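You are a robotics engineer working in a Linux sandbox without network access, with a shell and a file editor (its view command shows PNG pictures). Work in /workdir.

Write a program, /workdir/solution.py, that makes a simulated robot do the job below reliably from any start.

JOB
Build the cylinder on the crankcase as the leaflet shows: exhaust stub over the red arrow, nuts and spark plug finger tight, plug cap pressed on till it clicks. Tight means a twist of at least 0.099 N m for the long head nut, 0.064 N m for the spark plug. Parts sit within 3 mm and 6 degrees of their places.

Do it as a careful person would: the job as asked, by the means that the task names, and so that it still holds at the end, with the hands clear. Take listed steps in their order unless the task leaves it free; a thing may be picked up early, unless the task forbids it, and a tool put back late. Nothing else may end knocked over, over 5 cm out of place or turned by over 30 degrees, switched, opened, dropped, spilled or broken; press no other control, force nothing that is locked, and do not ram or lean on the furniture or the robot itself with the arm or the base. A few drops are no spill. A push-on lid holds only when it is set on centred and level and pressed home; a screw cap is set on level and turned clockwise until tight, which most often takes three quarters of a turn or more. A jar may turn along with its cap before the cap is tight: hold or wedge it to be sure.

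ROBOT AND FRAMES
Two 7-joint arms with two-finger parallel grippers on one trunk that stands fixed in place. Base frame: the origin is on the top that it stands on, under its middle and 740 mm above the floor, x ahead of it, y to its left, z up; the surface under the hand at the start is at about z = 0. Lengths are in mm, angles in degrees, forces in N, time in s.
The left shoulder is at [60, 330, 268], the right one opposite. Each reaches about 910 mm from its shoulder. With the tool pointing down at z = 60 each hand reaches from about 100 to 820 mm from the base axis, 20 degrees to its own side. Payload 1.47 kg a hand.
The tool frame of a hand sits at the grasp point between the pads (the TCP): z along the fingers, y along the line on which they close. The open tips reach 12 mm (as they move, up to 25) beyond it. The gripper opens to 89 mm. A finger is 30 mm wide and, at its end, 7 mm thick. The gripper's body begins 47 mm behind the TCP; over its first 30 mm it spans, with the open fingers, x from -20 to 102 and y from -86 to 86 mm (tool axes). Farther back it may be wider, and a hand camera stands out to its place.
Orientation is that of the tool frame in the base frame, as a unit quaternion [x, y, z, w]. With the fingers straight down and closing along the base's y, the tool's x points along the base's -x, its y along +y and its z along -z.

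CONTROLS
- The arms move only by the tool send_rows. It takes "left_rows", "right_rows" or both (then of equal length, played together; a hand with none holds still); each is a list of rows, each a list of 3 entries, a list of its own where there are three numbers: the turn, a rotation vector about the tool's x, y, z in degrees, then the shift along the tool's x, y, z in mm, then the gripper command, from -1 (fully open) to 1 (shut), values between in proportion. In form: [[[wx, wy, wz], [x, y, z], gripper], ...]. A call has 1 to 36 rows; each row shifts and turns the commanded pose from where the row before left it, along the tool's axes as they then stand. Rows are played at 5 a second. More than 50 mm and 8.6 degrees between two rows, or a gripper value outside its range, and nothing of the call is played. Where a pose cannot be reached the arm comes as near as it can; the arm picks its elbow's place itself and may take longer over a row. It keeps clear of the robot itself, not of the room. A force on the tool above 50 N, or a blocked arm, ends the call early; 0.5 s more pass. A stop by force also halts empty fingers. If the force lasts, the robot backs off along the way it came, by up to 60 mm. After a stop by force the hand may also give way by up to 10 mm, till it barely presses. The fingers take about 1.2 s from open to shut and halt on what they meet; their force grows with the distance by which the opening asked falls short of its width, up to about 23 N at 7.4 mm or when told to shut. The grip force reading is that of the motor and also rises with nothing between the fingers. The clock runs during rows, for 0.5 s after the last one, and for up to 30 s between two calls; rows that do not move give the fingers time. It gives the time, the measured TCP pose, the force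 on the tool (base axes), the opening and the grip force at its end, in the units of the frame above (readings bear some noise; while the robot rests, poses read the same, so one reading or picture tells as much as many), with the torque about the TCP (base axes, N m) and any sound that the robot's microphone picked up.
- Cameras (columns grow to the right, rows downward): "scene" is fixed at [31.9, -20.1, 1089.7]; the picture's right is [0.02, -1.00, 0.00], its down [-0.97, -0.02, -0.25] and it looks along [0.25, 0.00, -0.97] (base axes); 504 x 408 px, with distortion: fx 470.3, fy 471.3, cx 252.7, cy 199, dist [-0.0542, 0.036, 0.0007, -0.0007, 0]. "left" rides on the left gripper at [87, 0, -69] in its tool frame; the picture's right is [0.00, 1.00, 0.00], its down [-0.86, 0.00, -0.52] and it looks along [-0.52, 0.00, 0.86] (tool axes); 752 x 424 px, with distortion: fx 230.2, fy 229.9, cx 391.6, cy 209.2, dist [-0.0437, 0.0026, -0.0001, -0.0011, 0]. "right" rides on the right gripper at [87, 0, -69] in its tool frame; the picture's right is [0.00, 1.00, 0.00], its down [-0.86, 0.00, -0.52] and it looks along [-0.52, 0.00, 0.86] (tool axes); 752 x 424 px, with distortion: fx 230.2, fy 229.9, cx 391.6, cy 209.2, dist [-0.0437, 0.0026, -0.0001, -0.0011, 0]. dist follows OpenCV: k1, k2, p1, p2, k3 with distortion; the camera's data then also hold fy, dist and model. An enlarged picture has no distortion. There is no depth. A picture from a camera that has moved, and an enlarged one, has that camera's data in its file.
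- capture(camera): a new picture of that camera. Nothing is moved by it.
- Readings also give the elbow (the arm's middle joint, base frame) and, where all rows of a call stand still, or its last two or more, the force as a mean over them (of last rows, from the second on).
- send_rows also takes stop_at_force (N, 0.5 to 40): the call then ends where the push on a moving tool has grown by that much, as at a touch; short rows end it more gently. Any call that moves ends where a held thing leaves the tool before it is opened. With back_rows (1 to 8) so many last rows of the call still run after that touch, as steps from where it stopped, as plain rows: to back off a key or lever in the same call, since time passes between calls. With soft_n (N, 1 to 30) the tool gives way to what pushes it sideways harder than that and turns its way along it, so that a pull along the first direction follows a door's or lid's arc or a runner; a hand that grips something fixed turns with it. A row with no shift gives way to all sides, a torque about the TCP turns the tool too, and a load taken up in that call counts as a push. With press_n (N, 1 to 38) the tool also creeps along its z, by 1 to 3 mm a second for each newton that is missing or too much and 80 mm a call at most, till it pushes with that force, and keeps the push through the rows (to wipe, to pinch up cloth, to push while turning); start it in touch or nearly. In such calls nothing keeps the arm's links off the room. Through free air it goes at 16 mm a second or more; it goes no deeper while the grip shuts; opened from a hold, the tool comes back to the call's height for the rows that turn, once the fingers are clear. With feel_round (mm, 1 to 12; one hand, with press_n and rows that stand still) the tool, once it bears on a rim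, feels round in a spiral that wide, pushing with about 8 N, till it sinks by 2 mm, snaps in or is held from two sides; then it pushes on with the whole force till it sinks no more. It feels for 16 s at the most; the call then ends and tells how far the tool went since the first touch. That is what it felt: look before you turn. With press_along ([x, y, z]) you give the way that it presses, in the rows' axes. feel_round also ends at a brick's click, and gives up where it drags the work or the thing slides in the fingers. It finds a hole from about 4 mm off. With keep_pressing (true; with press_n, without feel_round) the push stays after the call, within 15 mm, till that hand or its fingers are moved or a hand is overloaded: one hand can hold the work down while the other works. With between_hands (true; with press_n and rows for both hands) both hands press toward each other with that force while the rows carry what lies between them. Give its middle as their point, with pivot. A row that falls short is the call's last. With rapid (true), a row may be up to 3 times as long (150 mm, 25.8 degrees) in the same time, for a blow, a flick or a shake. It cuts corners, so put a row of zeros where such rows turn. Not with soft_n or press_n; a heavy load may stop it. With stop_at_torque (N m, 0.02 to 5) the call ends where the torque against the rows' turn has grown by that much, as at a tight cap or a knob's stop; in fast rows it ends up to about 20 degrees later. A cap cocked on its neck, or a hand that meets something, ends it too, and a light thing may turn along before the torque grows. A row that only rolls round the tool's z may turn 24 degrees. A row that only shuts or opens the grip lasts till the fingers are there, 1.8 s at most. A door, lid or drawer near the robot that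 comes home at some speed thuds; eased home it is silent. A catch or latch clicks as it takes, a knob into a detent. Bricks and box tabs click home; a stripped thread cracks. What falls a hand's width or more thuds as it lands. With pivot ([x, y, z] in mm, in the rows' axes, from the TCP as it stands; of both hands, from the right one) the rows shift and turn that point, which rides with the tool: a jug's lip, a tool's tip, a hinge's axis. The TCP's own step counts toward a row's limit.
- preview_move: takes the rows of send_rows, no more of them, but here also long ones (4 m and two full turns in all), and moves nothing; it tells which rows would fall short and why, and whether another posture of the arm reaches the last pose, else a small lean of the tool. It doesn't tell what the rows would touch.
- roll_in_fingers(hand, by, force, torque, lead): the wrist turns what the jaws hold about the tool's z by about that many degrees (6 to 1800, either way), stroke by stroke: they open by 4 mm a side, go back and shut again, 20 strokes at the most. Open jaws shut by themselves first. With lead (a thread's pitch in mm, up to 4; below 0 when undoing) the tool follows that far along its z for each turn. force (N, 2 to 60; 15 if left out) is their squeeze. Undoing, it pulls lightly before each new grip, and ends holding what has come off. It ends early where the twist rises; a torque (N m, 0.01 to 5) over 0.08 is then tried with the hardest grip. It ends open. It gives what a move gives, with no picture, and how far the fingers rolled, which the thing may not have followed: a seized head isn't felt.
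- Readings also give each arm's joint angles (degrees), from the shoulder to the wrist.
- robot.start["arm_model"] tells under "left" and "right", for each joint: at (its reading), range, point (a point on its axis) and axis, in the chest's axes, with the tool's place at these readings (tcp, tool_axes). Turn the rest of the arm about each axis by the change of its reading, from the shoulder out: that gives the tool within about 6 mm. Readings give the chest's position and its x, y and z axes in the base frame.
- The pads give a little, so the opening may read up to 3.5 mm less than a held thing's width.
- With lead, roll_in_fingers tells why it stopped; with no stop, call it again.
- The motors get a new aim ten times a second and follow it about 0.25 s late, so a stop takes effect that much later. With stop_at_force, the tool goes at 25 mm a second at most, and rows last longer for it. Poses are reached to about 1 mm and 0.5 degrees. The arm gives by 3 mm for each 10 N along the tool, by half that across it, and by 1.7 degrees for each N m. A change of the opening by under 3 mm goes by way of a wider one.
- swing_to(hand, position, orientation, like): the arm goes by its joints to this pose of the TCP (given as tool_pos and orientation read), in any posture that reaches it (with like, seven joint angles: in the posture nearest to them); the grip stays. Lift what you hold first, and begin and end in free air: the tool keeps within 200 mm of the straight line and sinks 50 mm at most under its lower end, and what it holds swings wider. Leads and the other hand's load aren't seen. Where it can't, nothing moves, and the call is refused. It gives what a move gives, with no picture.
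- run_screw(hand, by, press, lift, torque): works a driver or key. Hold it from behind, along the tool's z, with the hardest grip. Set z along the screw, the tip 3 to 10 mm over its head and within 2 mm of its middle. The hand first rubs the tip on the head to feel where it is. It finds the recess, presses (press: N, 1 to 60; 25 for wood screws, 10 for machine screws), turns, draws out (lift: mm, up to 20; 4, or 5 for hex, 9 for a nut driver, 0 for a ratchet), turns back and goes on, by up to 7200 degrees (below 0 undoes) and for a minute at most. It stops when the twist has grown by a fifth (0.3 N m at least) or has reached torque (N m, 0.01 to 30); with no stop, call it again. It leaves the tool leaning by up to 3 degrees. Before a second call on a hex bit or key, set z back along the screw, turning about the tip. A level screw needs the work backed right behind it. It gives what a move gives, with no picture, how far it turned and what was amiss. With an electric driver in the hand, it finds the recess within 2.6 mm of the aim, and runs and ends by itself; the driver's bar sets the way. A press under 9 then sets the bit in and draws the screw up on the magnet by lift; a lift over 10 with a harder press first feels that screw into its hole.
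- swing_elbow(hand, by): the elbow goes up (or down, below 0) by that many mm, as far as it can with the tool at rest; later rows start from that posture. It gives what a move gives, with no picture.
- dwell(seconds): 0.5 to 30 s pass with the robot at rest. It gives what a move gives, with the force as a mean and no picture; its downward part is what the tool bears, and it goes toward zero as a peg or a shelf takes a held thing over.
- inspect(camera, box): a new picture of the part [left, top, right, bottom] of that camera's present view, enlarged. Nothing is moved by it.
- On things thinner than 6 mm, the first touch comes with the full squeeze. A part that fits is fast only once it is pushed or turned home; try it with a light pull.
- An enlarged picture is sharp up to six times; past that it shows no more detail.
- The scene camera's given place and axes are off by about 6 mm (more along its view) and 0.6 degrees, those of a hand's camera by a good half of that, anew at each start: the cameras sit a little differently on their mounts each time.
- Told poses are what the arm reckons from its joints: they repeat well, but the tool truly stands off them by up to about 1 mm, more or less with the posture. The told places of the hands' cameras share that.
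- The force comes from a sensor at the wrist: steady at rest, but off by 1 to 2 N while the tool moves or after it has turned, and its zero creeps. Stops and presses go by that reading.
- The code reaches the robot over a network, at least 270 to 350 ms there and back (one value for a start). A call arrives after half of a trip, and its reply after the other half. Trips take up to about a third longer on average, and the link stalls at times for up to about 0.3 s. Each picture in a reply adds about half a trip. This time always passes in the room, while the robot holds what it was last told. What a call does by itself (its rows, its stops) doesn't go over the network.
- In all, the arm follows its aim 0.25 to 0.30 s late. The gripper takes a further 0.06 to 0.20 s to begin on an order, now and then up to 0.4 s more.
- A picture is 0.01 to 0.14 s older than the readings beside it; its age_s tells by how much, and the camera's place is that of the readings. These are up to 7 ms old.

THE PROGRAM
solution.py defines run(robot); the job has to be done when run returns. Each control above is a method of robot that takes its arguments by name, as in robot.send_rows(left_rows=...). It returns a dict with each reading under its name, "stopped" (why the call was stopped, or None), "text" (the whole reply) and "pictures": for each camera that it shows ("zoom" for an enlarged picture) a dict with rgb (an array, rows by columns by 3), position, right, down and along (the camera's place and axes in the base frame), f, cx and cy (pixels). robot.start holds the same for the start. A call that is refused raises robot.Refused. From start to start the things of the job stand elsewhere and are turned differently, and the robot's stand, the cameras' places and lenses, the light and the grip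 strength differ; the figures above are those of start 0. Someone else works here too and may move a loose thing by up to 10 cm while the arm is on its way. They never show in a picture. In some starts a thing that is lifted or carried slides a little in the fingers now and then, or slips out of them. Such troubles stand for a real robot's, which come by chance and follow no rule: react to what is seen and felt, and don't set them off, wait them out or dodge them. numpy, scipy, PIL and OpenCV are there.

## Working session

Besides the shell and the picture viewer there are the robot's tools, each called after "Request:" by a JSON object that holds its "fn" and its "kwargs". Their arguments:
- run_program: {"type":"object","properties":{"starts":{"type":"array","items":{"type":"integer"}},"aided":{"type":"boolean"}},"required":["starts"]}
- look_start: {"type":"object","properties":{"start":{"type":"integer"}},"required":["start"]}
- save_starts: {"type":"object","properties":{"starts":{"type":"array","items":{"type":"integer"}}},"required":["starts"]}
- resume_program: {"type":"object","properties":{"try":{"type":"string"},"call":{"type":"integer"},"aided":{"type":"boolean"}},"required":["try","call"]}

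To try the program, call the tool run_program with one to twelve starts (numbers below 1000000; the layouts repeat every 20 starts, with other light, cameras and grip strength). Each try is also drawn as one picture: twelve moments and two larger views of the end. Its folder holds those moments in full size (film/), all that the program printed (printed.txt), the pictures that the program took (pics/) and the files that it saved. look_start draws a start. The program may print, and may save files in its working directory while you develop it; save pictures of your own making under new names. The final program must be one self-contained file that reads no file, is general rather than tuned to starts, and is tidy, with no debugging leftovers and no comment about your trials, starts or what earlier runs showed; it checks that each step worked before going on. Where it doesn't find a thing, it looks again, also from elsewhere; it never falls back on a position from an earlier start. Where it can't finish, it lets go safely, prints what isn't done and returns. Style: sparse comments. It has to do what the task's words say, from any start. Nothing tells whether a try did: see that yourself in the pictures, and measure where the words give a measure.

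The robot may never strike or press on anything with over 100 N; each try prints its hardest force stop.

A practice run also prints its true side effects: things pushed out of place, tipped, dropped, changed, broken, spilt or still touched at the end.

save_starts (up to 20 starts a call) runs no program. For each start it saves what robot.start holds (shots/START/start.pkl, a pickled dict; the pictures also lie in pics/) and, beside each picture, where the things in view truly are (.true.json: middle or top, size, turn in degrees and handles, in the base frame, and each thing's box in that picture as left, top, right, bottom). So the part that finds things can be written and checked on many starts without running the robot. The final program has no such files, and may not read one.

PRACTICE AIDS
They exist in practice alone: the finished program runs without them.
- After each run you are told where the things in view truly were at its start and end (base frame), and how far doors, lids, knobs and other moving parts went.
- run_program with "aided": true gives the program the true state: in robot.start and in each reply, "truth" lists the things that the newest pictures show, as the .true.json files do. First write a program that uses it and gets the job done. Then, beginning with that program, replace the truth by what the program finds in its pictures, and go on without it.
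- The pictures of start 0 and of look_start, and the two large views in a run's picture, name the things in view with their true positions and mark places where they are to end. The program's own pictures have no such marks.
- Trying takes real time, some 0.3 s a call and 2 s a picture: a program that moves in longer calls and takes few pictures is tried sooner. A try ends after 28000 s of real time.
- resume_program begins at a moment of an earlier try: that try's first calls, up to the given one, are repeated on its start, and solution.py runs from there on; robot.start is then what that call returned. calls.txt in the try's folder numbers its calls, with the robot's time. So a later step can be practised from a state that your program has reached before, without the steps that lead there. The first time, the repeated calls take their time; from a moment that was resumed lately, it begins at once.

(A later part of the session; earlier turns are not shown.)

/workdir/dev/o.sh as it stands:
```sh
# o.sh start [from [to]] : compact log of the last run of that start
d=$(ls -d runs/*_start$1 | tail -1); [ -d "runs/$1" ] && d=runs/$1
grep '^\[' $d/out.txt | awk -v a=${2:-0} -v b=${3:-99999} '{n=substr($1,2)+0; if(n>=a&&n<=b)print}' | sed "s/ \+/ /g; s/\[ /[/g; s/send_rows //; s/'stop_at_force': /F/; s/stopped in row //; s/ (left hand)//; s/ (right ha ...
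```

Request:
{"fn": "run_program", "kwargs": {"starts": [101,122,103,124,125,126,107,108,109,130,151], "aided": true}}

```text
start 101: the program ran to its end; ended at 128 s after 62 calls; force stops 0; side effects: none; picture: runs/023_start101/film.png
truly, at the start (base frame, mm): green base gasket middle [283.0, 245.0, 18.0], turned -90.0 degrees; black cylinder barrel middle [441.0, 55.0, 43.0], turned 90.0 degrees; copper head gasket middle [410.0, 245.0, 18.0], turned -90.0 degrees; cylinder head middle [201.0, 124.0, 21.0], turned 117.0 degrees; hollow dowel middle [261.0, -423.0, 17.0], turned -162.0 degrees; hollow dowel middle [346.0, -235.0, 17.0], turned -34.0 degrees; head washer middle [260.0, -190.0, 18.0], turned -90.0 degrees; head washer middle [260.0, -245.0, 18.0], turned -90.0 degrees; head washer middle [260.0, -300.0, 18.0], turned -90.0 degrees; head washer middle [260.0, -355.0, 18.0], turned -90.0 degrees; long head nut middle [290.0, -255.0, 20.0], turned 167.0 degrees; long head nut middle [437.0, -243.0, 20.0], turned 124.0 degrees; long head nut middle [302.0, -165.0, 20.0], turned -81.0 degrees; long head nut middle [222.0, -204.0, 20.0], turned 114.0 degrees; spark plug middle [501.0, -301.0, 32.0], turned 160.0 degrees; red plug cap middle [453.0, -131.0, 38.0], turned 8.0 degrees
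truly, at the end (base frame, mm): green base gasket middle [283.0, 245.0, 18.0], turned -90.0 degrees; black cylinder barrel middle [441.0, 55.0, 43.0], turned 90.0 degrees; copper head gasket middle [410.0, 245.0, 18.0], turned -90.0 degrees; cylinder head middle [201.0, 124.0, 21.0], turned 117.0 degrees; hollow dowel middle [261.0, -423.0, 17.0], turned -162.0 degrees; hollow dowel middle [346.0, -235.0, 17.0], turned -34.0 degrees; head washer middle [413.0, -61.0, 11.0], turned -29.0 degrees; head washer middle [260.0, -245.0, 18.0], turned -90.0 degrees; head washer middle [260.0, -300.0, 18.0], turned -90.0 degrees; head washer middle [260.0, -355.0, 18.0], turned -90.0 degrees; long head nut middle [290.0, -255.0, 20.0], turned 167.0 degrees; long head nut middle [437.0, -243.0, 20.0], turned 124.0 degrees; long head nut middle [302.0, -165.0, 20.0], turned -81.0 degrees; long head nut middle [222.0, -204.0, 20.0], turned 114.0 degrees; spark plug middle [501.0, -301.0, 32.0], turned 160.0 degrees; red plug cap middle [453.0, -131.0, 38.0], turned 8.0 degrees

start 122: the program ran to its end; ended at 145 s after 71 calls; force stops 0; side effects: te board is still touched; picture: runs/023_start122/film.png
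truly, at the start (base frame, mm): green base gasket middle [283.0, 295.0, 18.0], turned -90.0 degrees; black cylinder barrel middle [409.0, 160.0, 43.0], turned -90.0 degrees; copper head gasket middle [410.0, 295.0, 18.0], turned -90.0 degrees; cylinder head middle [237.0, 174.0, 22.0], turned 131.0 degrees; hollow dowel middle [224.0, -338.0, 17.0], turned -136.0 degrees; hollow dowel middle [273.0, -103.0, 17.0], turned -151.0 degrees; head washer middle [260.0, -140.0, 18.0], turned -90.0 degrees; head washer middle [260.0, -195.0, 18.0], turned -90.0 degrees; head washer middle [260.0, -250.0, 18.0], turned -90.0 degrees; head washer middle [260.0, -305.0, 18.0], turned -90.0 degrees; long head nut middle [356.0, -187.0, 20.0], turned 125.0 degrees; long head nut middle [473.0, -233.0, 20.0], turned 65.0 degrees; long head nut middle [177.0, -336.0, 10.0], turned 8.0 degrees; long head nut middle [163.0, -154.0, 10.0], turned -73.0 degrees; spark plug middle [413.0, -88.0, 42.0], turned 57.0 degrees; red plug cap middle [241.0, -382.0, 38.0], turned -178.0 degrees
truly, at the end (base frame, mm): green base gasket middle [283.0, 295.0, 18.0], turned -90.0 degrees; black cylinder barrel middle [409.0, 160.0, 43.0], turned -90.0 degrees; copper head gasket middle [410.0, 295.0, 18.0], turned -90.0 degrees; cylinder head middle [237.0, 174.0, 22.0], turned 131.0 degrees; hollow dowel middle [273.0, -103.0, 17.0], turned -151.0 degrees; head washer middle [412.0, -9.0, 11.0], turned -29.0 degrees; head washer middle [260.0, -195.0, 18.0], turned -90.0 degrees; head washer middle [260.0, -305.0, 18.0], turned -90.0 degrees; long head nut middle [356.0, -187.0, 20.0], turned 125.0 degrees; long head nut middle [473.0, -233.0, 20.0], turned 65.0 degrees; long head nut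 middle [177.0, -336.0, 10.0], turned 8.0 degrees; long head nut middle [163.0, -154.0, 10.0], turned -73.0 degrees; spark plug middle [413.0, -88.0, 42.0], turned 57.0 degrees; red plug cap middle [241.0, -382.0, 38.0], turned -178.0 degrees; cylinder parts board middle [345.0, -10.0, 12.0], turned -90.0 degrees; crankcase stand middle [300.0, -10.0, 93.0], turned -90.0 degrees

start 103: the program ran to its end; ended at 74 s after 28 calls; force stops 2, the hardest at 50 N; side effects: none; picture: runs/023_start103/film.png
truly, at the start (base frame, mm): green base gasket middle [283.0, 395.0, 18.0], turned -90.0 degrees; black cylinder barrel middle [409.0, 260.0, 43.0], turned -90.0 degrees; copper head gasket middle [410.0, 395.0, 18.0], turned -90.0 degrees; cylinder head middle [201.0, 249.0, 21.0], turned -115.0 degrees; hollow dowel middle [359.0, -11.0, 17.0], turned 50.0 degrees; hollow dowel middle [299.0, -144.0, 17.0], turned -46.0 degrees; head washer middle [260.0, -40.0, 18.0], turned -90.0 degrees; head washer middle [260.0, -95.0, 18.0], turned -90.0 degrees; head washer middle [260.0, -150.0, 18.0], turned -90.0 degrees; head washer middle [260.0, -205.0, 18.0], turned -90.0 degrees; long head nut middle [338.0, -269.0, 20.0], turned -109.0 degrees; long head nut middle [180.0, 164.0, 10.0], turned 56.0 degrees; long head nut middle [470.0, 67.0, 20.0], turned -131.0 degrees; long head nut middle [402.0, -319.0, 7.0], turned 76.0 degrees; spark plug middle [213.0, -66.0, 42.0], turned -105.0 degrees; red plug cap middle [290.0, -263.0, 38.0], turned -79.0 degrees
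truly, at the end (base frame, mm): green base gasket middle [283.0, 395.0, 18.0], turned -90.0 degrees; black cylinder barrel middle [409.0, 260.0, 43.0], turned -90.0 degrees; copper head gasket middle [410.0, 395.0, 18.0], turned -90.0 degrees; cylinder head middle [201.0, 249.0, 21.0], turned -115.0 degrees; hollow dowel middle [359.0, -11.0, 17.0], turned 50.0 degrees; hollow dowel middle [299.0, -144.0, 17.0], turned -46.0 degrees; head washer middle [440.0, -35.0, 11.0], turned -60.0 degrees; head washer middle [260.0, -95.0, 18.0], turned -90.0 degrees; head washer middle [260.0, -150.0, 18.0], turned -90.0 degrees; head washer middle [260.0, -205.0, 18.0], turned -90.0 degrees; long head nut middle [338.0, -269.0, 20.0], turned -109.0 degrees; long head nut middle [180.0, 164.0, 10.0], turned 56.0 degrees; long head nut middle [470.0, 67.0, 20.0], turned -131.0 degrees; long head nut middle [402.0, -319.0, 7.0], turned 76.0 degrees; spark plug middle [213.0, -66.0, 42.0], turned -105.0 degrees; red plug cap middle [290.0, -263.0, 38.0], turned -79.0 degrees

start 124: the program ran to its end; ended at 116 s after 56 calls; force stops 0; side effects: none; picture: runs/023_start124/film.png
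truly, at the start (base frame, mm): green base gasket middle [283.0, 395.0, 18.0], turned -90.0 degrees; black cylinder barrel middle [409.0, 276.0, 43.0], turned 47.0 degrees; copper head gasket middle [410.0, 395.0, 18.0], turned -90.0 degrees; cylinder head middle [248.0, 275.0, 22.0], turned -100.0 degrees; hollow dowel middle [351.0, -136.0, 17.0], turned -59.0 degrees; hollow dowel middle [172.0, -22.0, 7.0], turned -8.0 degrees; head washer middle [260.0, -40.0, 18.0], turned -90.0 degrees; head washer middle [260.0, -95.0, 18.0], turned -90.0 degrees; head washer middle [260.0, -150.0, 18.0], turned -90.0 degrees; head washer middle [260.0, -205.0, 18.0], turned -90.0 degrees; long head nut middle [437.0, 132.0, 20.0], turned -112.0 degrees; long head nut middle [382.0, -33.0, 20.0], turned 76.0 degrees; long head nut middle [381.0, -192.0, 20.0], turned 28.0 degrees; long head nut middle [432.0, -17.0, 20.0], turned 104.0 degrees; spark plug middle [419.0, -98.0, 42.0], turned -147.0 degrees; red plug cap middle [424.0, -273.0, 38.0], turned -168.0 degrees
truly, at the end (base frame, mm): green base gasket middle [283.0, 395.0, 18.0], turned -90.0 degrees; black cylinder barrel middle [409.0, 276.0, 43.0], turned 47.0 degrees; copper head gasket middle [410.0, 395.0, 18.0], turned -90.0 degrees; cylinder head middle [248.0, 275.0, 22.0], turned -100.0 degrees; hollow dowel middle [351.0, -136.0, 17.0], turned -59.0 degrees; hollow dowel middle [172.0, -22.0, 7.0], turned -8.0 degrees; head washer middle [444.0, 62.0, 11.0], turned -68.0 degrees; head washer middle [260.0, -95.0, 18.0], turned -90.0 degrees; head washer middle [260.0, -150.0, 18.0], turned -90.0 degrees; head washer middle [260.0, -205.0, 18.0], turned -90.0 degrees; long head nut middle [437.0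, 132.0, 20.0], turned -112.0 degrees; long head nut middle [382.0, -33.0, 20.0], turned 76.0 degrees; long head nut middle [381.0, -192.0, 20.0], turned 28.0 degrees; long head nut middle [432.0, -17.0, 20.0], turned 104.0 degrees; spark plug middle [419.0, -98.0, 42.0], turned -147.0 degrees; red plug cap middle [424.0, -273.0, 38.0], turned -168.0 degrees

start 125: the program ran to its end; ended at 121 s after 60 calls; force stops 0; side effects: none; picture: runs/023_start125/film.png
truly, at the start (base frame, mm): green base gasket middle [233.0, 295.0, 18.0], turned -90.0 degrees; black cylinder barrel middle [351.0, 176.0, 43.0], turned 103.0 degrees; copper head gasket middle [360.0, 295.0, 18.0], turned -90.0 degrees; cylinder head middle [204.0, 182.0, 22.0], turned 71.0 degrees; hollow dowel middle [408.0, -34.0, 17.0], turned 9.0 degrees; head washer middle [210.0, -140.0, 18.0], turned -90.0 degrees; head washer middle [210.0, -195.0, 18.0], turned -90.0 degrees; head washer middle [210.0, -250.0, 18.0], turned -90.0 degrees; head washer middle [210.0, -305.0, 18.0], turned -90.0 degrees; long head nut middle [274.0, -248.0, 20.0], turned -114.0 degrees; long head nut middle [229.0, -399.0, 20.0], turned 123.0 degrees; long head nut middle [304.0, -200.0, 20.0], turned 174.0 degrees; long head nut middle [342.0, 12.0, 20.0], turned -179.0 degrees; spark plug middle [117.0, -199.0, 32.0], turned 99.0 degrees; red plug cap middle [425.0, -295.0, 38.0], turned -11.0 degrees; cylinder leaflet middle [568.0, -26.0, 133.0], turned -87.0 degrees
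truly, at the end (base frame, mm): green base gasket middle [233.0, 295.0, 18.0], turned -90.0 degrees; black cylinder barrel middle [351.0, 176.0, 43.0], turned 103.0 degrees; copper head gasket middle [360.0, 295.0, 18.0], turned -90.0 degrees; cylinder head middle [204.0, 182.0, 22.0], turned 71.0 degrees; hollow dowel middle [408.0, -34.0, 17.0], turned 9.0 degrees; hollow dowel middle [144.0, -163.0, 7.0], turned -71.0 degrees; head washer middle [210.0, -140.0, 18.0], turned -90.0 degrees; head washer middle [210.0, -195.0, 18.0], turned -90.0 degrees; head washer middle [210.0, -250.0, 18.0], turned -90.0 degrees; head washer middle [210.0, -305.0, 18.0], turned -90.0 degrees; long head nut middle [274.0, -248.0, 20.0], turned -114.0 degrees; long head nut middle [229.0, -399.0, 20.0], turned 123.0 degrees; long head nut middle [304.0, -200.0, 20.0], turned 174.0 degrees; long head nut middle [342.0, 12.0, 20.0], turned -179.0 degrees; spark plug middle [117.0, -199.0, 32.0], turned 99.0 degrees; red plug cap middle [425.0, -295.0, 38.0], turned -11.0 degrees

start 126: the program ran to its end; ended at 130 s after 73 calls; force stops 0; side effects: none; picture: runs/023_start126/film.png
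truly, at the start (base frame, mm): green base gasket middle [283.0, 345.0, 18.0], turned -90.0 degrees; black cylinder barrel middle [433.0, 58.0, 43.0], turned -178.0 degrees; copper head gasket middle [410.0, 345.0, 18.0], turned -90.0 degrees; cylinder head middle [203.0, 192.0, 21.0], turned -61.0 degrees; hollow dowel middle [164.0, -206.0, 7.0], turned -4.0 degrees; hollow dowel middle [179.0, 30.0, 7.0], turned -66.0 degrees; head washer middle [260.0, -90.0, 18.0], turned -90.0 degrees; head washer middle [260.0, -145.0, 18.0], turned -90.0 degrees; head washer middle [260.0, -200.0, 18.0], turned -90.0 degrees; head washer middle [260.0, -255.0, 18.0], turned -90.0 degrees; long head nut middle [223.0, -221.0, 20.0], turned 165.0 degrees; long head nut middle [392.0, -311.0, 20.0], turned 84.0 degrees; long head nut middle [334.0, -264.0, 20.0], turned -177.0 degrees; long head nut middle [435.0, -274.0, 20.0], turned -110.0 degrees; spark plug middle [451.0, -83.0, 42.0], turned -67.0 degrees; red plug cap middle [464.0, -165.0, 38.0], turned -61.0 degrees
truly, at the end (base frame, mm): green base gasket middle [283.0, 345.0, 18.0], turned -90.0 degrees; black cylinder barrel middle [433.0, 58.0, 43.0], turned -178.0 degrees; copper head gasket middle [410.0, 345.0, 18.0], turned -90.0 degrees; cylinder head middle [203.0, 192.0, 21.0], turned -61.0 degrees; hollow dowel middle [164.0, -206.0, 7.0], turned -4.0 degrees; hollow dowel middle [179.0, 30.0, 7.0], turned -66.0 degrees; head washer middle [261.0, -81.0, 15.0], turned -86.0 degrees; head washer middle [261.0, -134.0, 14.0], turned -91.0 degrees; head washer middle [260.0, -200.0, 18.0], turned -90.0 degrees; head washer middle [260.0, -255.0, 18.0], turned -90.0 degrees; long head nut middle [223.0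, -221.0, 20.0], turned 165.0 degrees; long head nut middle [392.0, -311.0, 20.0], turned 84.0 degrees; long head nut middle [334.0, -264.0, 20.0], turned -177.0 degrees; long head nut middle [435.0, -274.0, 20.0], turned -110.0 degrees; spark plug middle [451.0, -83.0, 42.0], turned -67.0 degrees; red plug cap middle [464.0, -165.0, 38.0], turned -61.0 degrees

start 107: the program ran to its end; ended at 144 s after 70 calls; force stops 0; side effects: none; picture: runs/023_start107/film.png
truly, at the start (base frame, mm): green base gasket middle [283.0, 345.0, 18.0], turned -90.0 degrees; black cylinder barrel middle [409.0, 210.0, 43.0], turned -90.0 degrees; copper head gasket middle [410.0, 345.0, 18.0], turned -90.0 degrees; cylinder head middle [251.0, 217.0, 22.0], turned 177.0 degrees; hollow dowel middle [378.0, -153.0, 17.0], turned 55.0 degrees; hollow dowel middle [172.0, -140.0, 7.0], turned -74.0 degrees; head washer middle [260.0, -90.0, 18.0], turned -90.0 degrees; head washer middle [260.0, -145.0, 18.0], turned -90.0 degrees; head washer middle [260.0, -200.0, 18.0], turned -90.0 degrees; head washer middle [260.0, -255.0, 18.0], turned -90.0 degrees; long head nut middle [297.0, -187.0, 20.0], turned 141.0 degrees; long head nut middle [353.0, -241.0, 20.0], turned 90.0 degrees; long head nut middle [412.0, 26.0, 20.0], turned 95.0 degrees; long head nut middle [262.0, -374.0, 7.0], turned -5.0 degrees; spark plug middle [150.0, -109.0, 9.0], turned -1.0 degrees; red plug cap middle [457.0, -321.0, 38.0], turned 6.0 degrees
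truly, at the end (base frame, mm): green base gasket middle [552.0, 402.0, 1.0], turned -30.0 degrees; black cylinder barrel middle [409.0, 210.0, 43.0], turned -90.0 degrees; copper head gasket middle [410.0, 345.0, 18.0], turned -90.0 degrees; cylinder head middle [251.0, 217.0, 22.0], turned 177.0 degrees; hollow dowel middle [378.0, -153.0, 17.0], turned 55.0 degrees; hollow dowel middle [172.0, -140.0, 7.0], turned -74.0 degrees; head washer middle [260.0, -90.0, 18.0], turned -90.0 degrees; head washer middle [260.0, -145.0, 18.0], turned -90.0 degrees; head washer middle [260.0, -200.0, 18.0], turned -90.0 degrees; head washer middle [260.0, -255.0, 18.0], turned -90.0 degrees; long head nut middle [297.0, -187.0, 20.0], turned 141.0 degrees; long head nut middle [353.0, -241.0, 20.0], turned 90.0 degrees; long head nut middle [412.0, 26.0, 20.0], turned 95.0 degrees; long head nut middle [262.0, -374.0, 7.0], turned -5.0 degrees; spark plug middle [150.0, -109.0, 9.0], turned -1.0 degrees; red plug cap middle [457.0, -321.0, 38.0], turned 6.0 degrees

start 108: the program ran to its end; ended at 155 s after 83 calls; force stops 0; side effects: none; picture: runs/023_start108/film.png
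truly, at the start (base frame, mm): green base gasket middle [233.0, 295.0, 18.0], turned -90.0 degrees; black cylinder barrel middle [359.0, 160.0, 43.0], turned -90.0 degrees; copper head gasket middle [360.0, 295.0, 18.0], turned -90.0 degrees; cylinder head middle [199.0, 182.0, 22.0], turned 69.0 degrees; hollow dowel middle [130.0, -126.0, 7.0], turned -21.0 degrees; hollow dowel middle [444.0, 59.0, 7.0], turned -173.0 degrees; head washer middle [210.0, -140.0, 18.0], turned -90.0 degrees; head washer middle [210.0, -195.0, 18.0], turned -90.0 degrees; head washer middle [210.0, -250.0, 18.0], turned -90.0 degrees; head washer middle [210.0, -305.0, 18.0], turned -90.0 degrees; long head nut middle [124.0, 7.0, 10.0], turned 168.0 degrees; long head nut middle [273.0, -415.0, 10.0], turned -22.0 degrees; long head nut middle [330.0, -182.0, 20.0], turned 92.0 degrees; long head nut middle [428.0, -46.0, 20.0], turned 48.0 degrees; spark plug middle [381.0, 16.0, 42.0], turned 50.0 degrees; red plug cap middle [305.0, -117.0, 38.0], turned -178.0 degrees
truly, at the end (base frame, mm): green base gasket middle [514.0, 337.0, 1.0], turned -32.0 degrees; black cylinder barrel middle [359.0, 160.0, 43.0], turned -90.0 degrees; copper head gasket middle [360.0, 295.0, 18.0], turned -90.0 degrees; cylinder head middle [199.0, 182.0, 22.0], turned 69.0 degrees; hollow dowel middle [444.0, 59.0, 7.0], turned -173.0 degrees; head washer middle [210.0, -140.0, 18.0], turned -90.0 degrees; head washer middle [210.0, -195.0, 18.0], turned -90.0 degrees; head washer middle [210.0, -250.0, 18.0], turned -90.0 degrees; head washer middle [210.0, -305.0, 18.0], turned -90.0 degrees; long head nut middle [124.0, 7.0, 10.0], turned 168.0 degrees; long head nut middle [273.0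, -415.0, 10.0], turned -22.0 degrees; long head nut middle [330.0, -182.0, 20.0], turned 92.0 degrees; long head nut middle [428.0, -46.0, 20.0], turned 48.0 degrees; spark plug middle [381.0, 16.0, 42.0], turned 50.0 degrees; red plug cap middle [305.0, -117.0, 38.0], turned -178.0 degrees; brown shorts middle [315.0, 616.0, 38.0], its own corners (two of the hem, then the upper outer ends) [[326.0, 662.0, 5.0], [196.0, 653.0, 5.0], [197.0, 548.0, 10.0], [345.0, 523.0, 6.0]], the middle of its top edge [240.0, 596.0, 5.0], 18% lying open

start 109: the program ran to its end; ended at 139 s after 68 calls; force stops 0; side effects: none; picture: runs/023_start109/film.png
truly, at the start (base frame, mm): green base gasket middle [283.0, 345.0, 18.0], turned -90.0 degrees; black cylinder barrel middle [437.0, 187.0, 43.0], turned -76.0 degrees; copper head gasket middle [410.0, 345.0, 18.0], turned -90.0 degrees; cylinder head middle [275.0, 210.0, 22.0], turned -90.0 degrees; hollow dowel middle [169.0, 117.0, 7.0], turned 162.0 degrees; head washer middle [260.0, -90.0, 18.0], turned -90.0 degrees; head washer middle [260.0, -145.0, 18.0], turned -90.0 degrees; head washer middle [260.0, -200.0, 18.0], turned -90.0 degrees; head washer middle [260.0, -255.0, 18.0], turned -90.0 degrees; long head nut middle [421.0, -332.0, 20.0], turned 100.0 degrees; long head nut middle [504.0, -168.0, 7.0], turned -91.0 degrees; long head nut middle [179.0, -248.0, 10.0], turned -99.0 degrees; long head nut middle [501.0, -110.0, 7.0], turned -86.0 degrees; spark plug middle [302.0, -305.0, 42.0], turned -23.0 degrees; red plug cap middle [287.0, -381.0, 10.0], turned -3.0 degrees; crankcase stand middle [300.0, 40.0, 93.0], turned -90.0 degrees
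truly, at the end (base frame, mm): green base gasket middle [553.0, 331.0, 1.0], turned -120.0 degrees; black cylinder barrel middle [437.0, 187.0, 43.0], turned -76.0 degrees; copper head gasket middle [410.0, 345.0, 18.0], turned -90.0 degrees; cylinder head middle [275.0, 210.0, 22.0], turned -90.0 degrees; hollow dowel middle [169.0, 117.0, 7.0], turned 162.0 degrees; head washer middle [260.0, -90.0, 18.0], turned -90.0 degrees; head washer middle [260.0, -145.0, 18.0], turned -90.0 degrees; head washer middle [260.0, -200.0, 18.0], turned -90.0 degrees; head washer middle [260.0, -255.0, 18.0], turned -90.0 degrees; long head nut middle [421.0, -332.0, 20.0], turned 100.0 degrees; long head nut middle [504.0, -168.0, 7.0], turned -91.0 degrees; long head nut middle [179.0, -248.0, 10.0], turned -99.0 degrees; long head nut middle [501.0, -110.0, 7.0], turned -86.0 degrees; spark plug middle [302.0, -305.0, 42.0], turned -23.0 degrees; red plug cap middle [287.0, -381.0, 10.0], turned -3.0 degrees; cylinder leaflet middle [627.0, 12.0, 133.0], turned -90.0 degrees

start 130: the program ran to its end; ended at 47 s after 18 calls; force stops 0; side effects: none; picture: runs/023_start130/film.png
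truly, at the start (base frame, mm): green base gasket middle [283.0, 345.0, 18.0], turned -90.0 degrees; black cylinder barrel middle [403.0, 190.0, 43.0], turned 21.0 degrees; copper head gasket middle [410.0, 345.0, 18.0], turned -90.0 degrees; cylinder head middle [273.0, 180.0, 22.0], turned 91.0 degrees; hollow dowel middle [196.0, -101.0, 7.0], turned -35.0 degrees; hollow dowel middle [470.0, -130.0, 17.0], turned 1.0 degrees; head washer middle [260.0, -90.0, 18.0], turned -90.0 degrees; head washer middle [260.0, -145.0, 18.0], turned -90.0 degrees; head washer middle [260.0, -200.0, 18.0], turned -90.0 degrees; head washer middle [260.0, -255.0, 18.0], turned -90.0 degrees; long head nut middle [338.0, -287.0, 20.0], turned 164.0 degrees; long head nut middle [403.0, -131.0, 20.0], turned 167.0 degrees; long head nut middle [438.0, -227.0, 20.0], turned 92.0 degrees; long head nut middle [187.0, -248.0, 10.0], turned 126.0 degrees; spark plug middle [428.0, 45.0, 42.0], turned -128.0 degrees; red plug cap middle [200.0, -287.0, 28.0], turned 45.0 degrees
truly, at the end (base frame, mm): green base gasket middle [283.0, 345.0, 18.0], turned -90.0 degrees; black cylinder barrel middle [403.0, 190.0, 43.0], turned 21.0 degrees; copper head gasket middle [548.0, 355.0, 1.0], turned 76.0 degrees; cylinder head middle [273.0, 180.0, 22.0], turned 91.0 degrees; hollow dowel middle [470.0, -130.0, 17.0], turned 1.0 degrees; head washer middle [260.0, -90.0, 18.0], turned -90.0 degrees; head washer middle [260.0, -145.0, 18.0], turned -90.0 degrees; head washer middle [260.0, -200.0, 18.0], turned -90.0 degrees; head washer middle [260.0, -255.0, 18.0], turned -90.0 degrees; long head nut middle [338.0, -287.0, 20.0], turned 164.0 degrees; long head nut middle [403.0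, -131.0, 20.0], turned 167.0 degrees; long head nut middle [438.0, -227.0, 20.0], turned 92.0 degrees; spark plug middle [428.0, 45.0, 42.0], turned -128.0 degrees; cylinder leaflet middle [614.0, 44.0, 133.0], turned -88.0 degrees; brown shorts middle [365.0, 667.0, 38.0], its own corners (two of the hem, then the upper outer ends) [[376.0, 712.0, 5.0], [246.0, 703.0, 5.0], [247.0, 598.0, 10.0], [395.0, 573.0, 6.0]], the middle of its top edge [290.0, 646.0, 5.0], 18% lying open; small yellow tub middle [345.0, 660.0, 43.0], turned -90.0 degrees
DEV ABORT Trouble('the left arm did not get there (stopped in row 10 (left hand): the held thing left the tool; the commanded pose is now the measured one)')

start 151: the program ran to its end; ended at 137 s after 69 calls; force stops 0; side effects: none; picture: runs/023_start151/film.png
truly, at the start (base frame, mm): green base gasket middle [283.0, 345.0, 18.0], turned -90.0 degrees; black cylinder barrel middle [442.0, 191.0, 43.0], turned -12.0 degrees; copper head gasket middle [410.0, 345.0, 18.0], turned -90.0 degrees; cylinder head middle [196.0, 221.0, 20.0], turned 164.0 degrees; hollow dowel middle [322.0, -92.0, 17.0], turned 162.0 degrees; hollow dowel middle [292.0, -292.0, 17.0], turned 8.0 degrees; head washer middle [260.0, -90.0, 18.0], turned -90.0 degrees; head washer middle [260.0, -145.0, 18.0], turned -90.0 degrees; head washer middle [260.0, -200.0, 18.0], turned -90.0 degrees; head washer middle [260.0, -255.0, 18.0], turned -90.0 degrees; long head nut middle [242.0, 138.0, 20.0], turned -38.0 degrees; long head nut middle [442.0, 53.0, 20.0], turned -49.0 degrees; long head nut middle [489.0, -295.0, 10.0], turned -62.0 degrees; long head nut middle [198.0, -146.0, 7.0], turned -46.0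 degrees; spark plug middle [223.0, -279.0, 42.0], turned -40.0 degrees; red plug cap middle [222.0, -218.0, 38.0], turned -160.0 degrees
truly, at the end (base frame, mm): green base gasket middle [283.0, 345.0, 18.0], turned -90.0 degrees; black cylinder barrel middle [442.0, 191.0, 43.0], turned -12.0 degrees; copper head gasket middle [565.0, 370.0, 1.0], turned -91.0 degrees; cylinder head middle [196.0, 221.0, 20.0], turned 164.0 degrees; hollow dowel middle [322.0, -92.0, 17.0], turned 162.0 degrees; hollow dowel middle [292.0, -292.0, 17.0], turned 8.0 degrees; head washer middle [260.0, -90.0, 18.0], turned -90.0 degrees; head washer middle [260.0, -145.0, 18.0], turned -90.0 degrees; head washer middle [260.0, -200.0, 18.0], turned -90.0 degrees; head washer middle [260.0, -255.0, 18.0], turned -90.0 degrees; long head nut middle [242.0, 138.0, 20.0], turned -38.0 degrees; long head nut middle [442.0, 53.0, 20.0], turned -49.0 degrees; long head nut middle [489.0, -295.0, 10.0], turned -62.0 degrees; long head nut middle [198.0, -146.0, 7.0], turned -46.0 degrees; spark plug middle [223.0, -279.0, 42.0], turned -40.0 degrees; red plug cap middle [222.0, -218.0, 38.0], turned -160.0 degrees
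```

```bash
cd /workdir; cat > dev/x8.sh <<'E'
for s in "$@"; do echo; echo "#### $s"; W=160 sh dev/o.sh $s | grep -v " rec \|plan \|cal\|leaflet\|crankcase\|F3\|grasped\|put down" | sed 's/^\[[0-9]* [0-9]*s\] //; s/ gap / g/; s/stops so far.*hardest/HARD/' | tr '\n' '|' | sed 's/|\(TRY\|DRAG\|PROFILE\)/\n\1/g'; done
E
sh dev/x8.sh 101 122 103 124 125 126 107 108 109 151 130
```

```text
#### 101
TRY washer 24 [14] pre 1 lean 0 0 None|touch g24.7 z 0.48 [0.2 0.2 0.3] ff 0.0|14 g13.9 z 1.38 [-0.1 0.3 4.5] ff 0.7|up g13.7 z 20.08 [-0.1 -0.1 0.1] ff 0.0|RESULT g13.7 T[0.1 0.6 0.2] y60 t0
TRY washer 24 [12.5] pre 2 lean 0 0 None|touch g23.5 z 0.18 [-0.1 0.0 0.4] ff 0.1|12.5 g12.5 z 1.18 [-0.6 -0.1 5.5] ff 0.1|up g12.5 z 20.78 [0.0 0.1 0.0] ff 0.0|RESULT g12.5 T[-0.5 1.1 0.2] y60 t0
TRY washer 24 [13] pre 4 lean 0 0 None|touch g24.5 z 0.18 [-0.1 0.3 0.2] ff 0.2|13 g10.3 z 1.78 [-1.1 1.9 9.4] ff 1.4|up g12.7 z 20.58 [0.0 -0.1 -0.1] ff 0.0|RESULT g12.7 T[-0.2 -0.7 0.2] y61 t0
TRY washer 24 [11] pre 7 lean 0 0 None|touch g24.0 z 0.28 [0.0 0.5 0.7] ff 0.0|the left arm did not get there (out of reach)
TRY washer 24 [15] pre 0.5 lean 0 0 None|the left arm did not get there (out of reach)|end real 222|
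#### 122
TRY washer 24 [20.5 17.4 14.3] pre 1 lean 0 0 None|touch g23.6 z 0.28 [-0.3 -0.7 0.5] ff 0.1|20.5 g20.8 z 0.38 [0.4 -0.1 2.7] ff 0.3|17.4 g17.1 z 0.48 [0.5 0.1 3.1] ff 1.2|14.3 g14.9 z 0.68 [0.0 -0.3 3.4] ff 1.1|up g14.3 z 20.08 [-0.3 0.3 0.5] ff 0.0|RESULT g14.3 T[0.2 0.3 0.2] y60 t0
TRY washer 24 [20 16.8 13.6 10.4] pre 2 lean 0 0 None|touch g24.5 z 0.68 [0.0 0.3 0.4] ff 0.0|20 g20.1 z 0.48 [0.0 -0.3 3.3] ff 1.0|16.8 g16.4 z 0.48 [-0.4 1.0 4.3] ff 1.1|13.6 g13.9 z 0.98 [-0.6 0.4 4.3] ff 1.0|10.4 g10.5 z 1.68 [-0.7 0.7 6.7] ff 0.9|up g9.9 z 20.58 [0.5 -0.2 -0.4] ff 0.0|RESULT g9.9 T[-0.7 0.2 0.2] y61 t0
TRY washer 24 [19 15.8 12.6 9.4 6.2] pre 6 lean 0 0 None|touch g23.9 z 0.38 [0.1 -0.1 0.3] ff 0.0|19 g20.1 z 0.38 [-3.9 2.3 12.4] ff 3.9|15.8 g16.7 z 0.38 [-3.7 2.7 12.0] ff 3.0|12.6 g12.7 z 1.48 [-3.3 3.2 13.5] ff 2.8|9.4 g10.8 z 1.78 [-2.8 2.8 13.4] ff 2.9|6.2 g6.8 z 1.58 [-1.8 2.3 12.2] ff 2.3|> {} [5: the held thing left the tool] [413.4 -7.2 38.9] [0.0 -0.4 -0.2] 5.6|up g5.6 z 3.98 [0.0 -0.4 -0.2] ff 0.2|RESULT g5.6 T[-1. -0.3 0.2] y61 t0
TRY washer 24 [17 14 0] pre 10 lean 0 0 None|touch g23.6 z 0.38 [-0.2 0.2 0.3] ff 0.1|the left arm did not get there (out of reach)|end real 275|
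#### 103
TRY washer 24 [14] pre 1 lean 45 15 None|> {} [HARD at 50 N 21: the force on the tool passed its limit at 50 N (the readings are from after the stop)] [410.3 29.2 131.3]|the left arm did not get there (21: the force on the tool passed its limit at 50 N (the readings are from after the stop); the commanded pose is now th
TRY washer 24 [12] pre 2 lean 45 15 None|> {} [HARD at 50 N 5: the force on the tool passed its limit at 50 N (the readings are from after the stop)] [411.4 26.5 129.0] |the left arm did not get there (5: the force on the tool passed its limit at 50 N (the readings are from after the stop); the commanded pose is now the
TRY washer 24 [13] pre 2 lean 20 14 None|the washer is not where it was seen
TRY washer 24 [13] pre 2 lean -25 -14 None|the washer is not where it was seen
TRY washer 24 [13] pre 2 lean 4 12 None|the washer is not where it was seen|end real 115|
#### 124
DRAG washer [0 0 0] 0 2 [25 0 0]|touch g0.0 z 1.54 [0.1 -0.1 0.5] ff 21.9|dragged g0.0 z 1.44 [-2.8 -0.4 6.2] ff 22.2|RESULT moved [25. 0. 0.] T[13.8 -1.2 0.2] y30 t0
DRAG washer [0 0 0] 0 1 [-25 0 0]|touch g0.0 z 1.54 [0.1 -0.2 0.4] ff 22.3|dragged g0.0 z 1.34 [1.2 0.2 2.7] ff 21.8|RESULT moved [-25. 0. 0.] T[-11.4 -1.1 0.2] y31 t0
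DRAG washer [-28 0 0] 5 0.8 [30 0 0]|touch g4.0 z 0.19 [-0.1 0.0 0.8] ff 0.0|dragged g1.6 z 0.19 [-1.3 -0.2 3.4] ff 0.4|RESULT moved [30. 0. 0.] T[24.4 -0.6 0.2] y22 t0
DRAG washer [0 20 0] 0 0.8 [0 -30 0]|touch g0.0 z 0.04 [-0.1 0.0 0.5] ff 22.6|dragged g0.0 z 1.54 [-0.4 -2.4 4.8] ff 22.7|RESULT moved [0. 30. -0.] T[0.3 19.3 0.2] y22 t0
DRAG washer [0 0 0] 20 0.8 [0 25 0]|touch g20.0 z 0.21 [0.2 0.1 0.6] ff 0.0|dragged g20.4 z 1.51 [-0.2 2.8 5.8] ff 1.4|RESULT moved [0. -25. 0.] T[-0.7 -18.1 0.2] y22 t0|end real 219|
#### 125
PROFILE [0. 1. 0.] 0 model low 0.0|gap 0.0 z 0.24 [0.4 1.7 2.8] ff 21.6
PROFILE [0. 1. 0.] -15 model low -3.88|gap 0.0 z 4.29 [-1.0 -0.4 0.8] ff 22.1
PROFILE [0. 1. 0.] 25 model low -6.34|gap 0.0 z 0.17 [-0.1 0.8 2.5] ff 21.9
PROFILE [0. 1. 0.] 45 model low -10.61|gap 0.0 z -0.16 [0.2 -0.6 2.5] ff 22.0
PROFILE [1. 0. 0.] -12 model low -1.46|gap 0.0 z -0.58 [1.3 1.6 2.6] ff 21.8
PROFILE [1. 0. 0.] -25 model low -2.96|gap 0.0 z -0.84 [-0.6 0.2 2.3] ff 21.6
PROFILE [1. 0. 0.] -35 model low -4.02|gap 0.0 z -1.09 [-1.9 0.7 2.4] ff 21.7|> swing_elbow {} [by 41 [27.3 23.8 25.9 121.1 75.6 17.2 -22.0]] [400.0 -143.9 92.6] [-0.6 -0.1 0.2] 0.0
PROFILE [1. 0. 0.] -42 model low -4.68|gap 0.0 z -1.31 [1.0 -1.5 2.5] ff 21.7|end real 262|
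#### 126
TRY washer 24 [13.5] pre 0 lean 0 0 -2|touch g24.1 z -3.82 [-0.3 0.0 -0.4] ff 0.1|13.5 g15.8 z -3.72 [-0.3 -0.1 -0.3] ff 7.5|up g15.8 z 16.38 [-0.5 -0.1 -0.4] ff 7.2|RESULT g15.8 T[2.1 2.8 40.2] y0 t0
TRY washer 24 [13.5] pre 0 lean 0 0 -1.2|touch g24.5 z -3.72 [-0.1 -0.1 -0.1] ff 0.0|13.5 g14.4 z -2.92 [0.0 -5.5 -1.5] ff 2.5|up g13.3 z 16.58 [-0.2 -0.3 -0.4] ff 0.0|RESULT g13.3 T[1.2 5.3 -2.8] y4 t32
TRY washer 24 [13.5] pre 0 lean 0 0 -0.6|the washer is not where it was seen
TRY washer 24 [0] pre 0 lean 0 0 -2.5|touch g24.5 z -2.92 [-0.2 0.1 -0.1] ff 0.2|0 g15.8 z -2.82 [-0.2 0.1 -0.1] ff 27.5|up g15.8 z 17.48 [-0.4 0.1 -0.5] ff 27.7|RESULT g15.8 T[1.1 0.8 40.2] y0 t0
TRY washer 24 [0] pre 0 lean 0 0 -1.8|touch g23.8 z -2.32 [0.0 -0.2 0.0] ff 0.1|0 g15.8 z -2.52 [-0.2 0.1 0.1] ff 28.1|up g15.8 z 17.38 [-0.2 0.0 0.0] ff 27.7|RESULT g15.8 T[1.1 1. 40.2] y0 t0
TRY washer 24 [0] pre 0 lean 0 0 -1.2|touch g23.8 z -2.72 [0.1 0.1 0.0] ff 0.0|0 g15.8 z -2.52 [0.0 -1.0 0.0] ff 28.0|up g15.8 z 17.88 [0.0 0.1 -0.2] ff 27.7|RESULT g15.8 T[0.7 1.5 40.2] y0 t0
TRY washer 24 [0] pre 0 lean 0 0 -0.6|touch g23.8 z -2.02 [-0.2 -0.1 0.3] ff 0.1|0 g15.8 z -1.62 [0.1 -2.5 0.3] ff 27.5|up g15.8 z 18.28 [0.0 0.1 0.1] ff 27.8|RESULT g15.8 T[0.9 0.5 40.2] y0 t6|end real 204|
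#### 107
TRY base gasket 8 [24] pre 1 lean 0 0 None|touch g8.0 z -0.17 [-0.2 0.0 0.4] ff 0.0|24 g23.7 z 0.63 [-0.5 0.6 3.8] ff 0.0|up g24.0 z 19.83 [0.1 0.1 -0.2] ff 0.0|RESULT g24.0 T[1.1 -0.4 0.5] y60 t0
TRY base gasket 8 [28] pre 2 lean 0 0 None|touch g8.3 z -0.17 [-0.1 0.1 0.5] ff 0.1|28 g28.5 z 0.93 [0.7 0.2 2.5] ff 0.1|up g28.5 z 19.63 [0.1 0.0 -0.4] ff 0.0|RESULT g28.5 T[1.2 -0.6 0.5] y60 t0
TRY base gasket 8 [40] pre 2 lean 0 0 None|touch g9.0 z -0.07 [-0.1 -0.1 0.3] ff 0.0|40 g39.7 z 0.23 [0.0 0.2 4.3] ff 0.1|up g39.7 z 20.13 [0.1 -0.1 0.1] ff 0.0|RESULT g39.7 T[1.5 -0.3 0.5] y60 t0
TRY base gasket 8 [22 25.2] pre 4 lean 0 0 None|touch g7.7 z -0.07 [-0.3 -0.2 0.3] ff 0.0|22 g22.4 z 0.53 [0.2 0.3 1.8] ff 0.1|25.2 g28.5 z 1.03 [-0.2 0.2 3.0] ff 0.0|up g25.6 z 19.73 [0.0 -0.1 -0.2] ff 0.1|RESULT g25.6 T[0.7 -1.5 0.5] y60 t0|end real 176|
#### 108
TRY base gasket 88.8 [78] pre -2 lean 0 0 None|touch g88.8 z 0.51 [-0.6 0.2 0.6] ff 0.0|78 g78.8 z 4.31 [-0.4 0.7 3.9] ff 1.8|up g78.1 z 20.61 [-0.1 -0.4 -0.2] ff 0.1|RESULT g78.1 T[-0.5 -0.9 0.5] y60 t0
TRY base gasket 88.8 [77] pre 0 lean 0 0 None|touch g88.8 z 0.51 [0.0 -0.1 0.4] ff 0.0|77 g78.8 z 4.21 [-1.5 0.2 7.7] ff 4.3|> {} [4: the held thing left the tool] [505.1 321.0 19.7] [-0.1 -0.1 0.1] 77.0|up g77.0 z 7.61 [-0.1 -0.1 0.1] ff 0.1|RESULT g77.0 T[-1.4 0.6 0.5] y60 t0
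TRY base gasket 88.8 [75] pre 2 lean 0 0 None|touch g88.8 z 0.61 [-0.3 0.1 0.1] ff 0.1|75 g78.8 z 4.21 [-4.2 0.5 13.2] ff 8.1|> {} [4: the held thing left the tool] [504.3 323.3 18.8] [0.1 -0.2 0.1] 75.5|up g75.5 z 6.71 [0.1 -0.2 0.1] ff 0.0|RESULT g75.5 T[0.4 0.7 0.5] y60 t0
DRAG base gasket [0 0 0] 8 0.8 [30 0 0]|touch g7.8 z 0.53 [-0.1 0.0 0.1] ff 0.0|dragged g7.8 z 1.43 [-1.0 0.9 5.4] ff 0.0|RESULT moved [26. -15. 0.] T[18.9 -10.7 0.5] y60 t0
DRAG base gasket [0 0 0] 8 0.8 [0 -30 0]|touch g7.8 z 0.53 [-0.2 0.4 0.4] ff 0.1|dragged g8.1 z 0.73 [-0.6 -0.9 3.5] ff 0.1|RESULT moved [15.2 25.8 -0. ] T[7.1 11.7 0.5] y59 t0
DRAG base gasket [0 0 0] 55 1 [-30 0 0]|touch g54.8 z 1.7 [-0.1 0.1 0.6] ff 0.6|dragged g55.1 z 1.6 [0.7 -0.7 2.6] ff 1.0|RESULT moved [-25.8 15.3 0. ] T[-19.8 10.3 0.5] y58 t0|end real 202|
#### 109
TRY base gasket 24 [37] pre 1 lean 25 15 None|touch g24.1 z 0.38 [0.2 0.2 0.8] ff 0.1|37 g37.0 z -0.72 [-0.3 0.1 1.1] ff 0.1|up g36.3 z 20.18 [0.2 0.3 -0.2] ff 0.1|RESULT g36.3 T[-0.4 0.6 41.5] y-30 t0
TRY base gasket 24 [42] pre 2 lean 45 15 None|touch g23.8 z 0.37 [-0.1 -0.4 0.4] ff 0.1|42 g41.9 z 0.17 [0.0 -0.3 -0.4] ff 0.1|up g41.9 z 19.97 [-0.1 -0.1 -0.2] ff 0.0|RESULT g41.6 T[-7.4 -12.2 0.5] y-30 t0
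TRY base gasket 88.8 [77] pre -1 lean 45 15 None|touch g88.8 z 0.14 [0.3 0.0 1.6] ff 0.0|77 g79.5 z 2.54 [-1.6 -0.2 4.6] ff 6.2|up g79.5 z 20.34 [0.0 -0.3 0.3] ff 5.5|RESULT g79.5 T[-0.4 0.4 37.5] y-30 t0
TRY base gasket 88.8 [74] pre 0 lean 45 15 None|touch g88.8 z 0.24 [-0.2 0.1 0.4] ff 0.5|74 g79.2 z 2.84 [-2.1 -0.1 6.5] ff 15.5|up g79.2 z 20.14 [0.5 -0.2 -0.3] ff 15.2|RESULT g79.2 T[-1.7 -0.5 37.5] y-30 t0|end real 174|
#### 151
TRY head gasket 70 [60] pre 0 lean 0 0 None|touch g70.0 z 0.43 [-0.1 0.1 0.5] ff 0.0|60 g60.8 z 2.63 [-1.0 -0.8 4.0] ff 1.7|up g60.0 z 20.33 [0.2 -0.1 -0.5] ff 0.1|RESULT g60.0 T[-0.9 -0.6 0.5] y0 t0
TRY head gasket 70 [58] pre 2 lean 0 0 None|touch g70.5 z 0.33 [-0.4 0.2 0.8] ff 0.4|58 g59.5 z 3.33 [-1.7 0.6 9.3] ff 2.9|> {} [4: the held thing left the tool] [556.4 368.8 25.1] [-0.1 0.3 0.4] 58.0|up g58.0 z 6.63 [-0.1 0.3 0.4] ff 0.0|RESULT g58.0 T[-0.4 0.4 0.5] y0 t0
TRY head gasket 20 [33] pre 1 lean -25 -15 None|touch g20.5 z 0.31 [-0.4 -0.3 1.4] ff 0.1|33 g33.2 z -0.29 [-0.8 0.5 2.1] ff 0.1|up g32.8 z 20.31 [0.3 -0.3 0.0] ff 0.0|RESULT g32.8 T[0.4 0.8 40.5] y0 t0
DRAG head gasket [0 0 0] 3 0.8 [30 0 0]|touch g4.0 z 0.61 [-0.3 -0.2 0.6] ff 0.0|dragged g0.0 z 1.11 [-1.7 0.1 5.3] ff 3.4|> {} [3: the held thing left the tool] [590.6 369.2 48.1] [1.4 0.1 3.8] 2.5|the left arm did not get there (3: the held thing left the tool; the commanded pose is now the measured one)
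DRAG head gasket [0 0 0] 44 1 [-30 0 0]|touch g44.5 z 1.76 [0.3 0.1 0.1] ff 0.1|dragged g44.5 z 1.56 [0.6 -0.1 3.1] ff 0.2|RESULT moved [-30. 0.3 0. ] T[-8.2 1. 0.5] y-1 t0|end real 182|
#### 130
> {} [10: the held thing left the tool] [556.5 370.3 106.5] [-0.2 0.6 -0.4] 4.4|end real 63|
```

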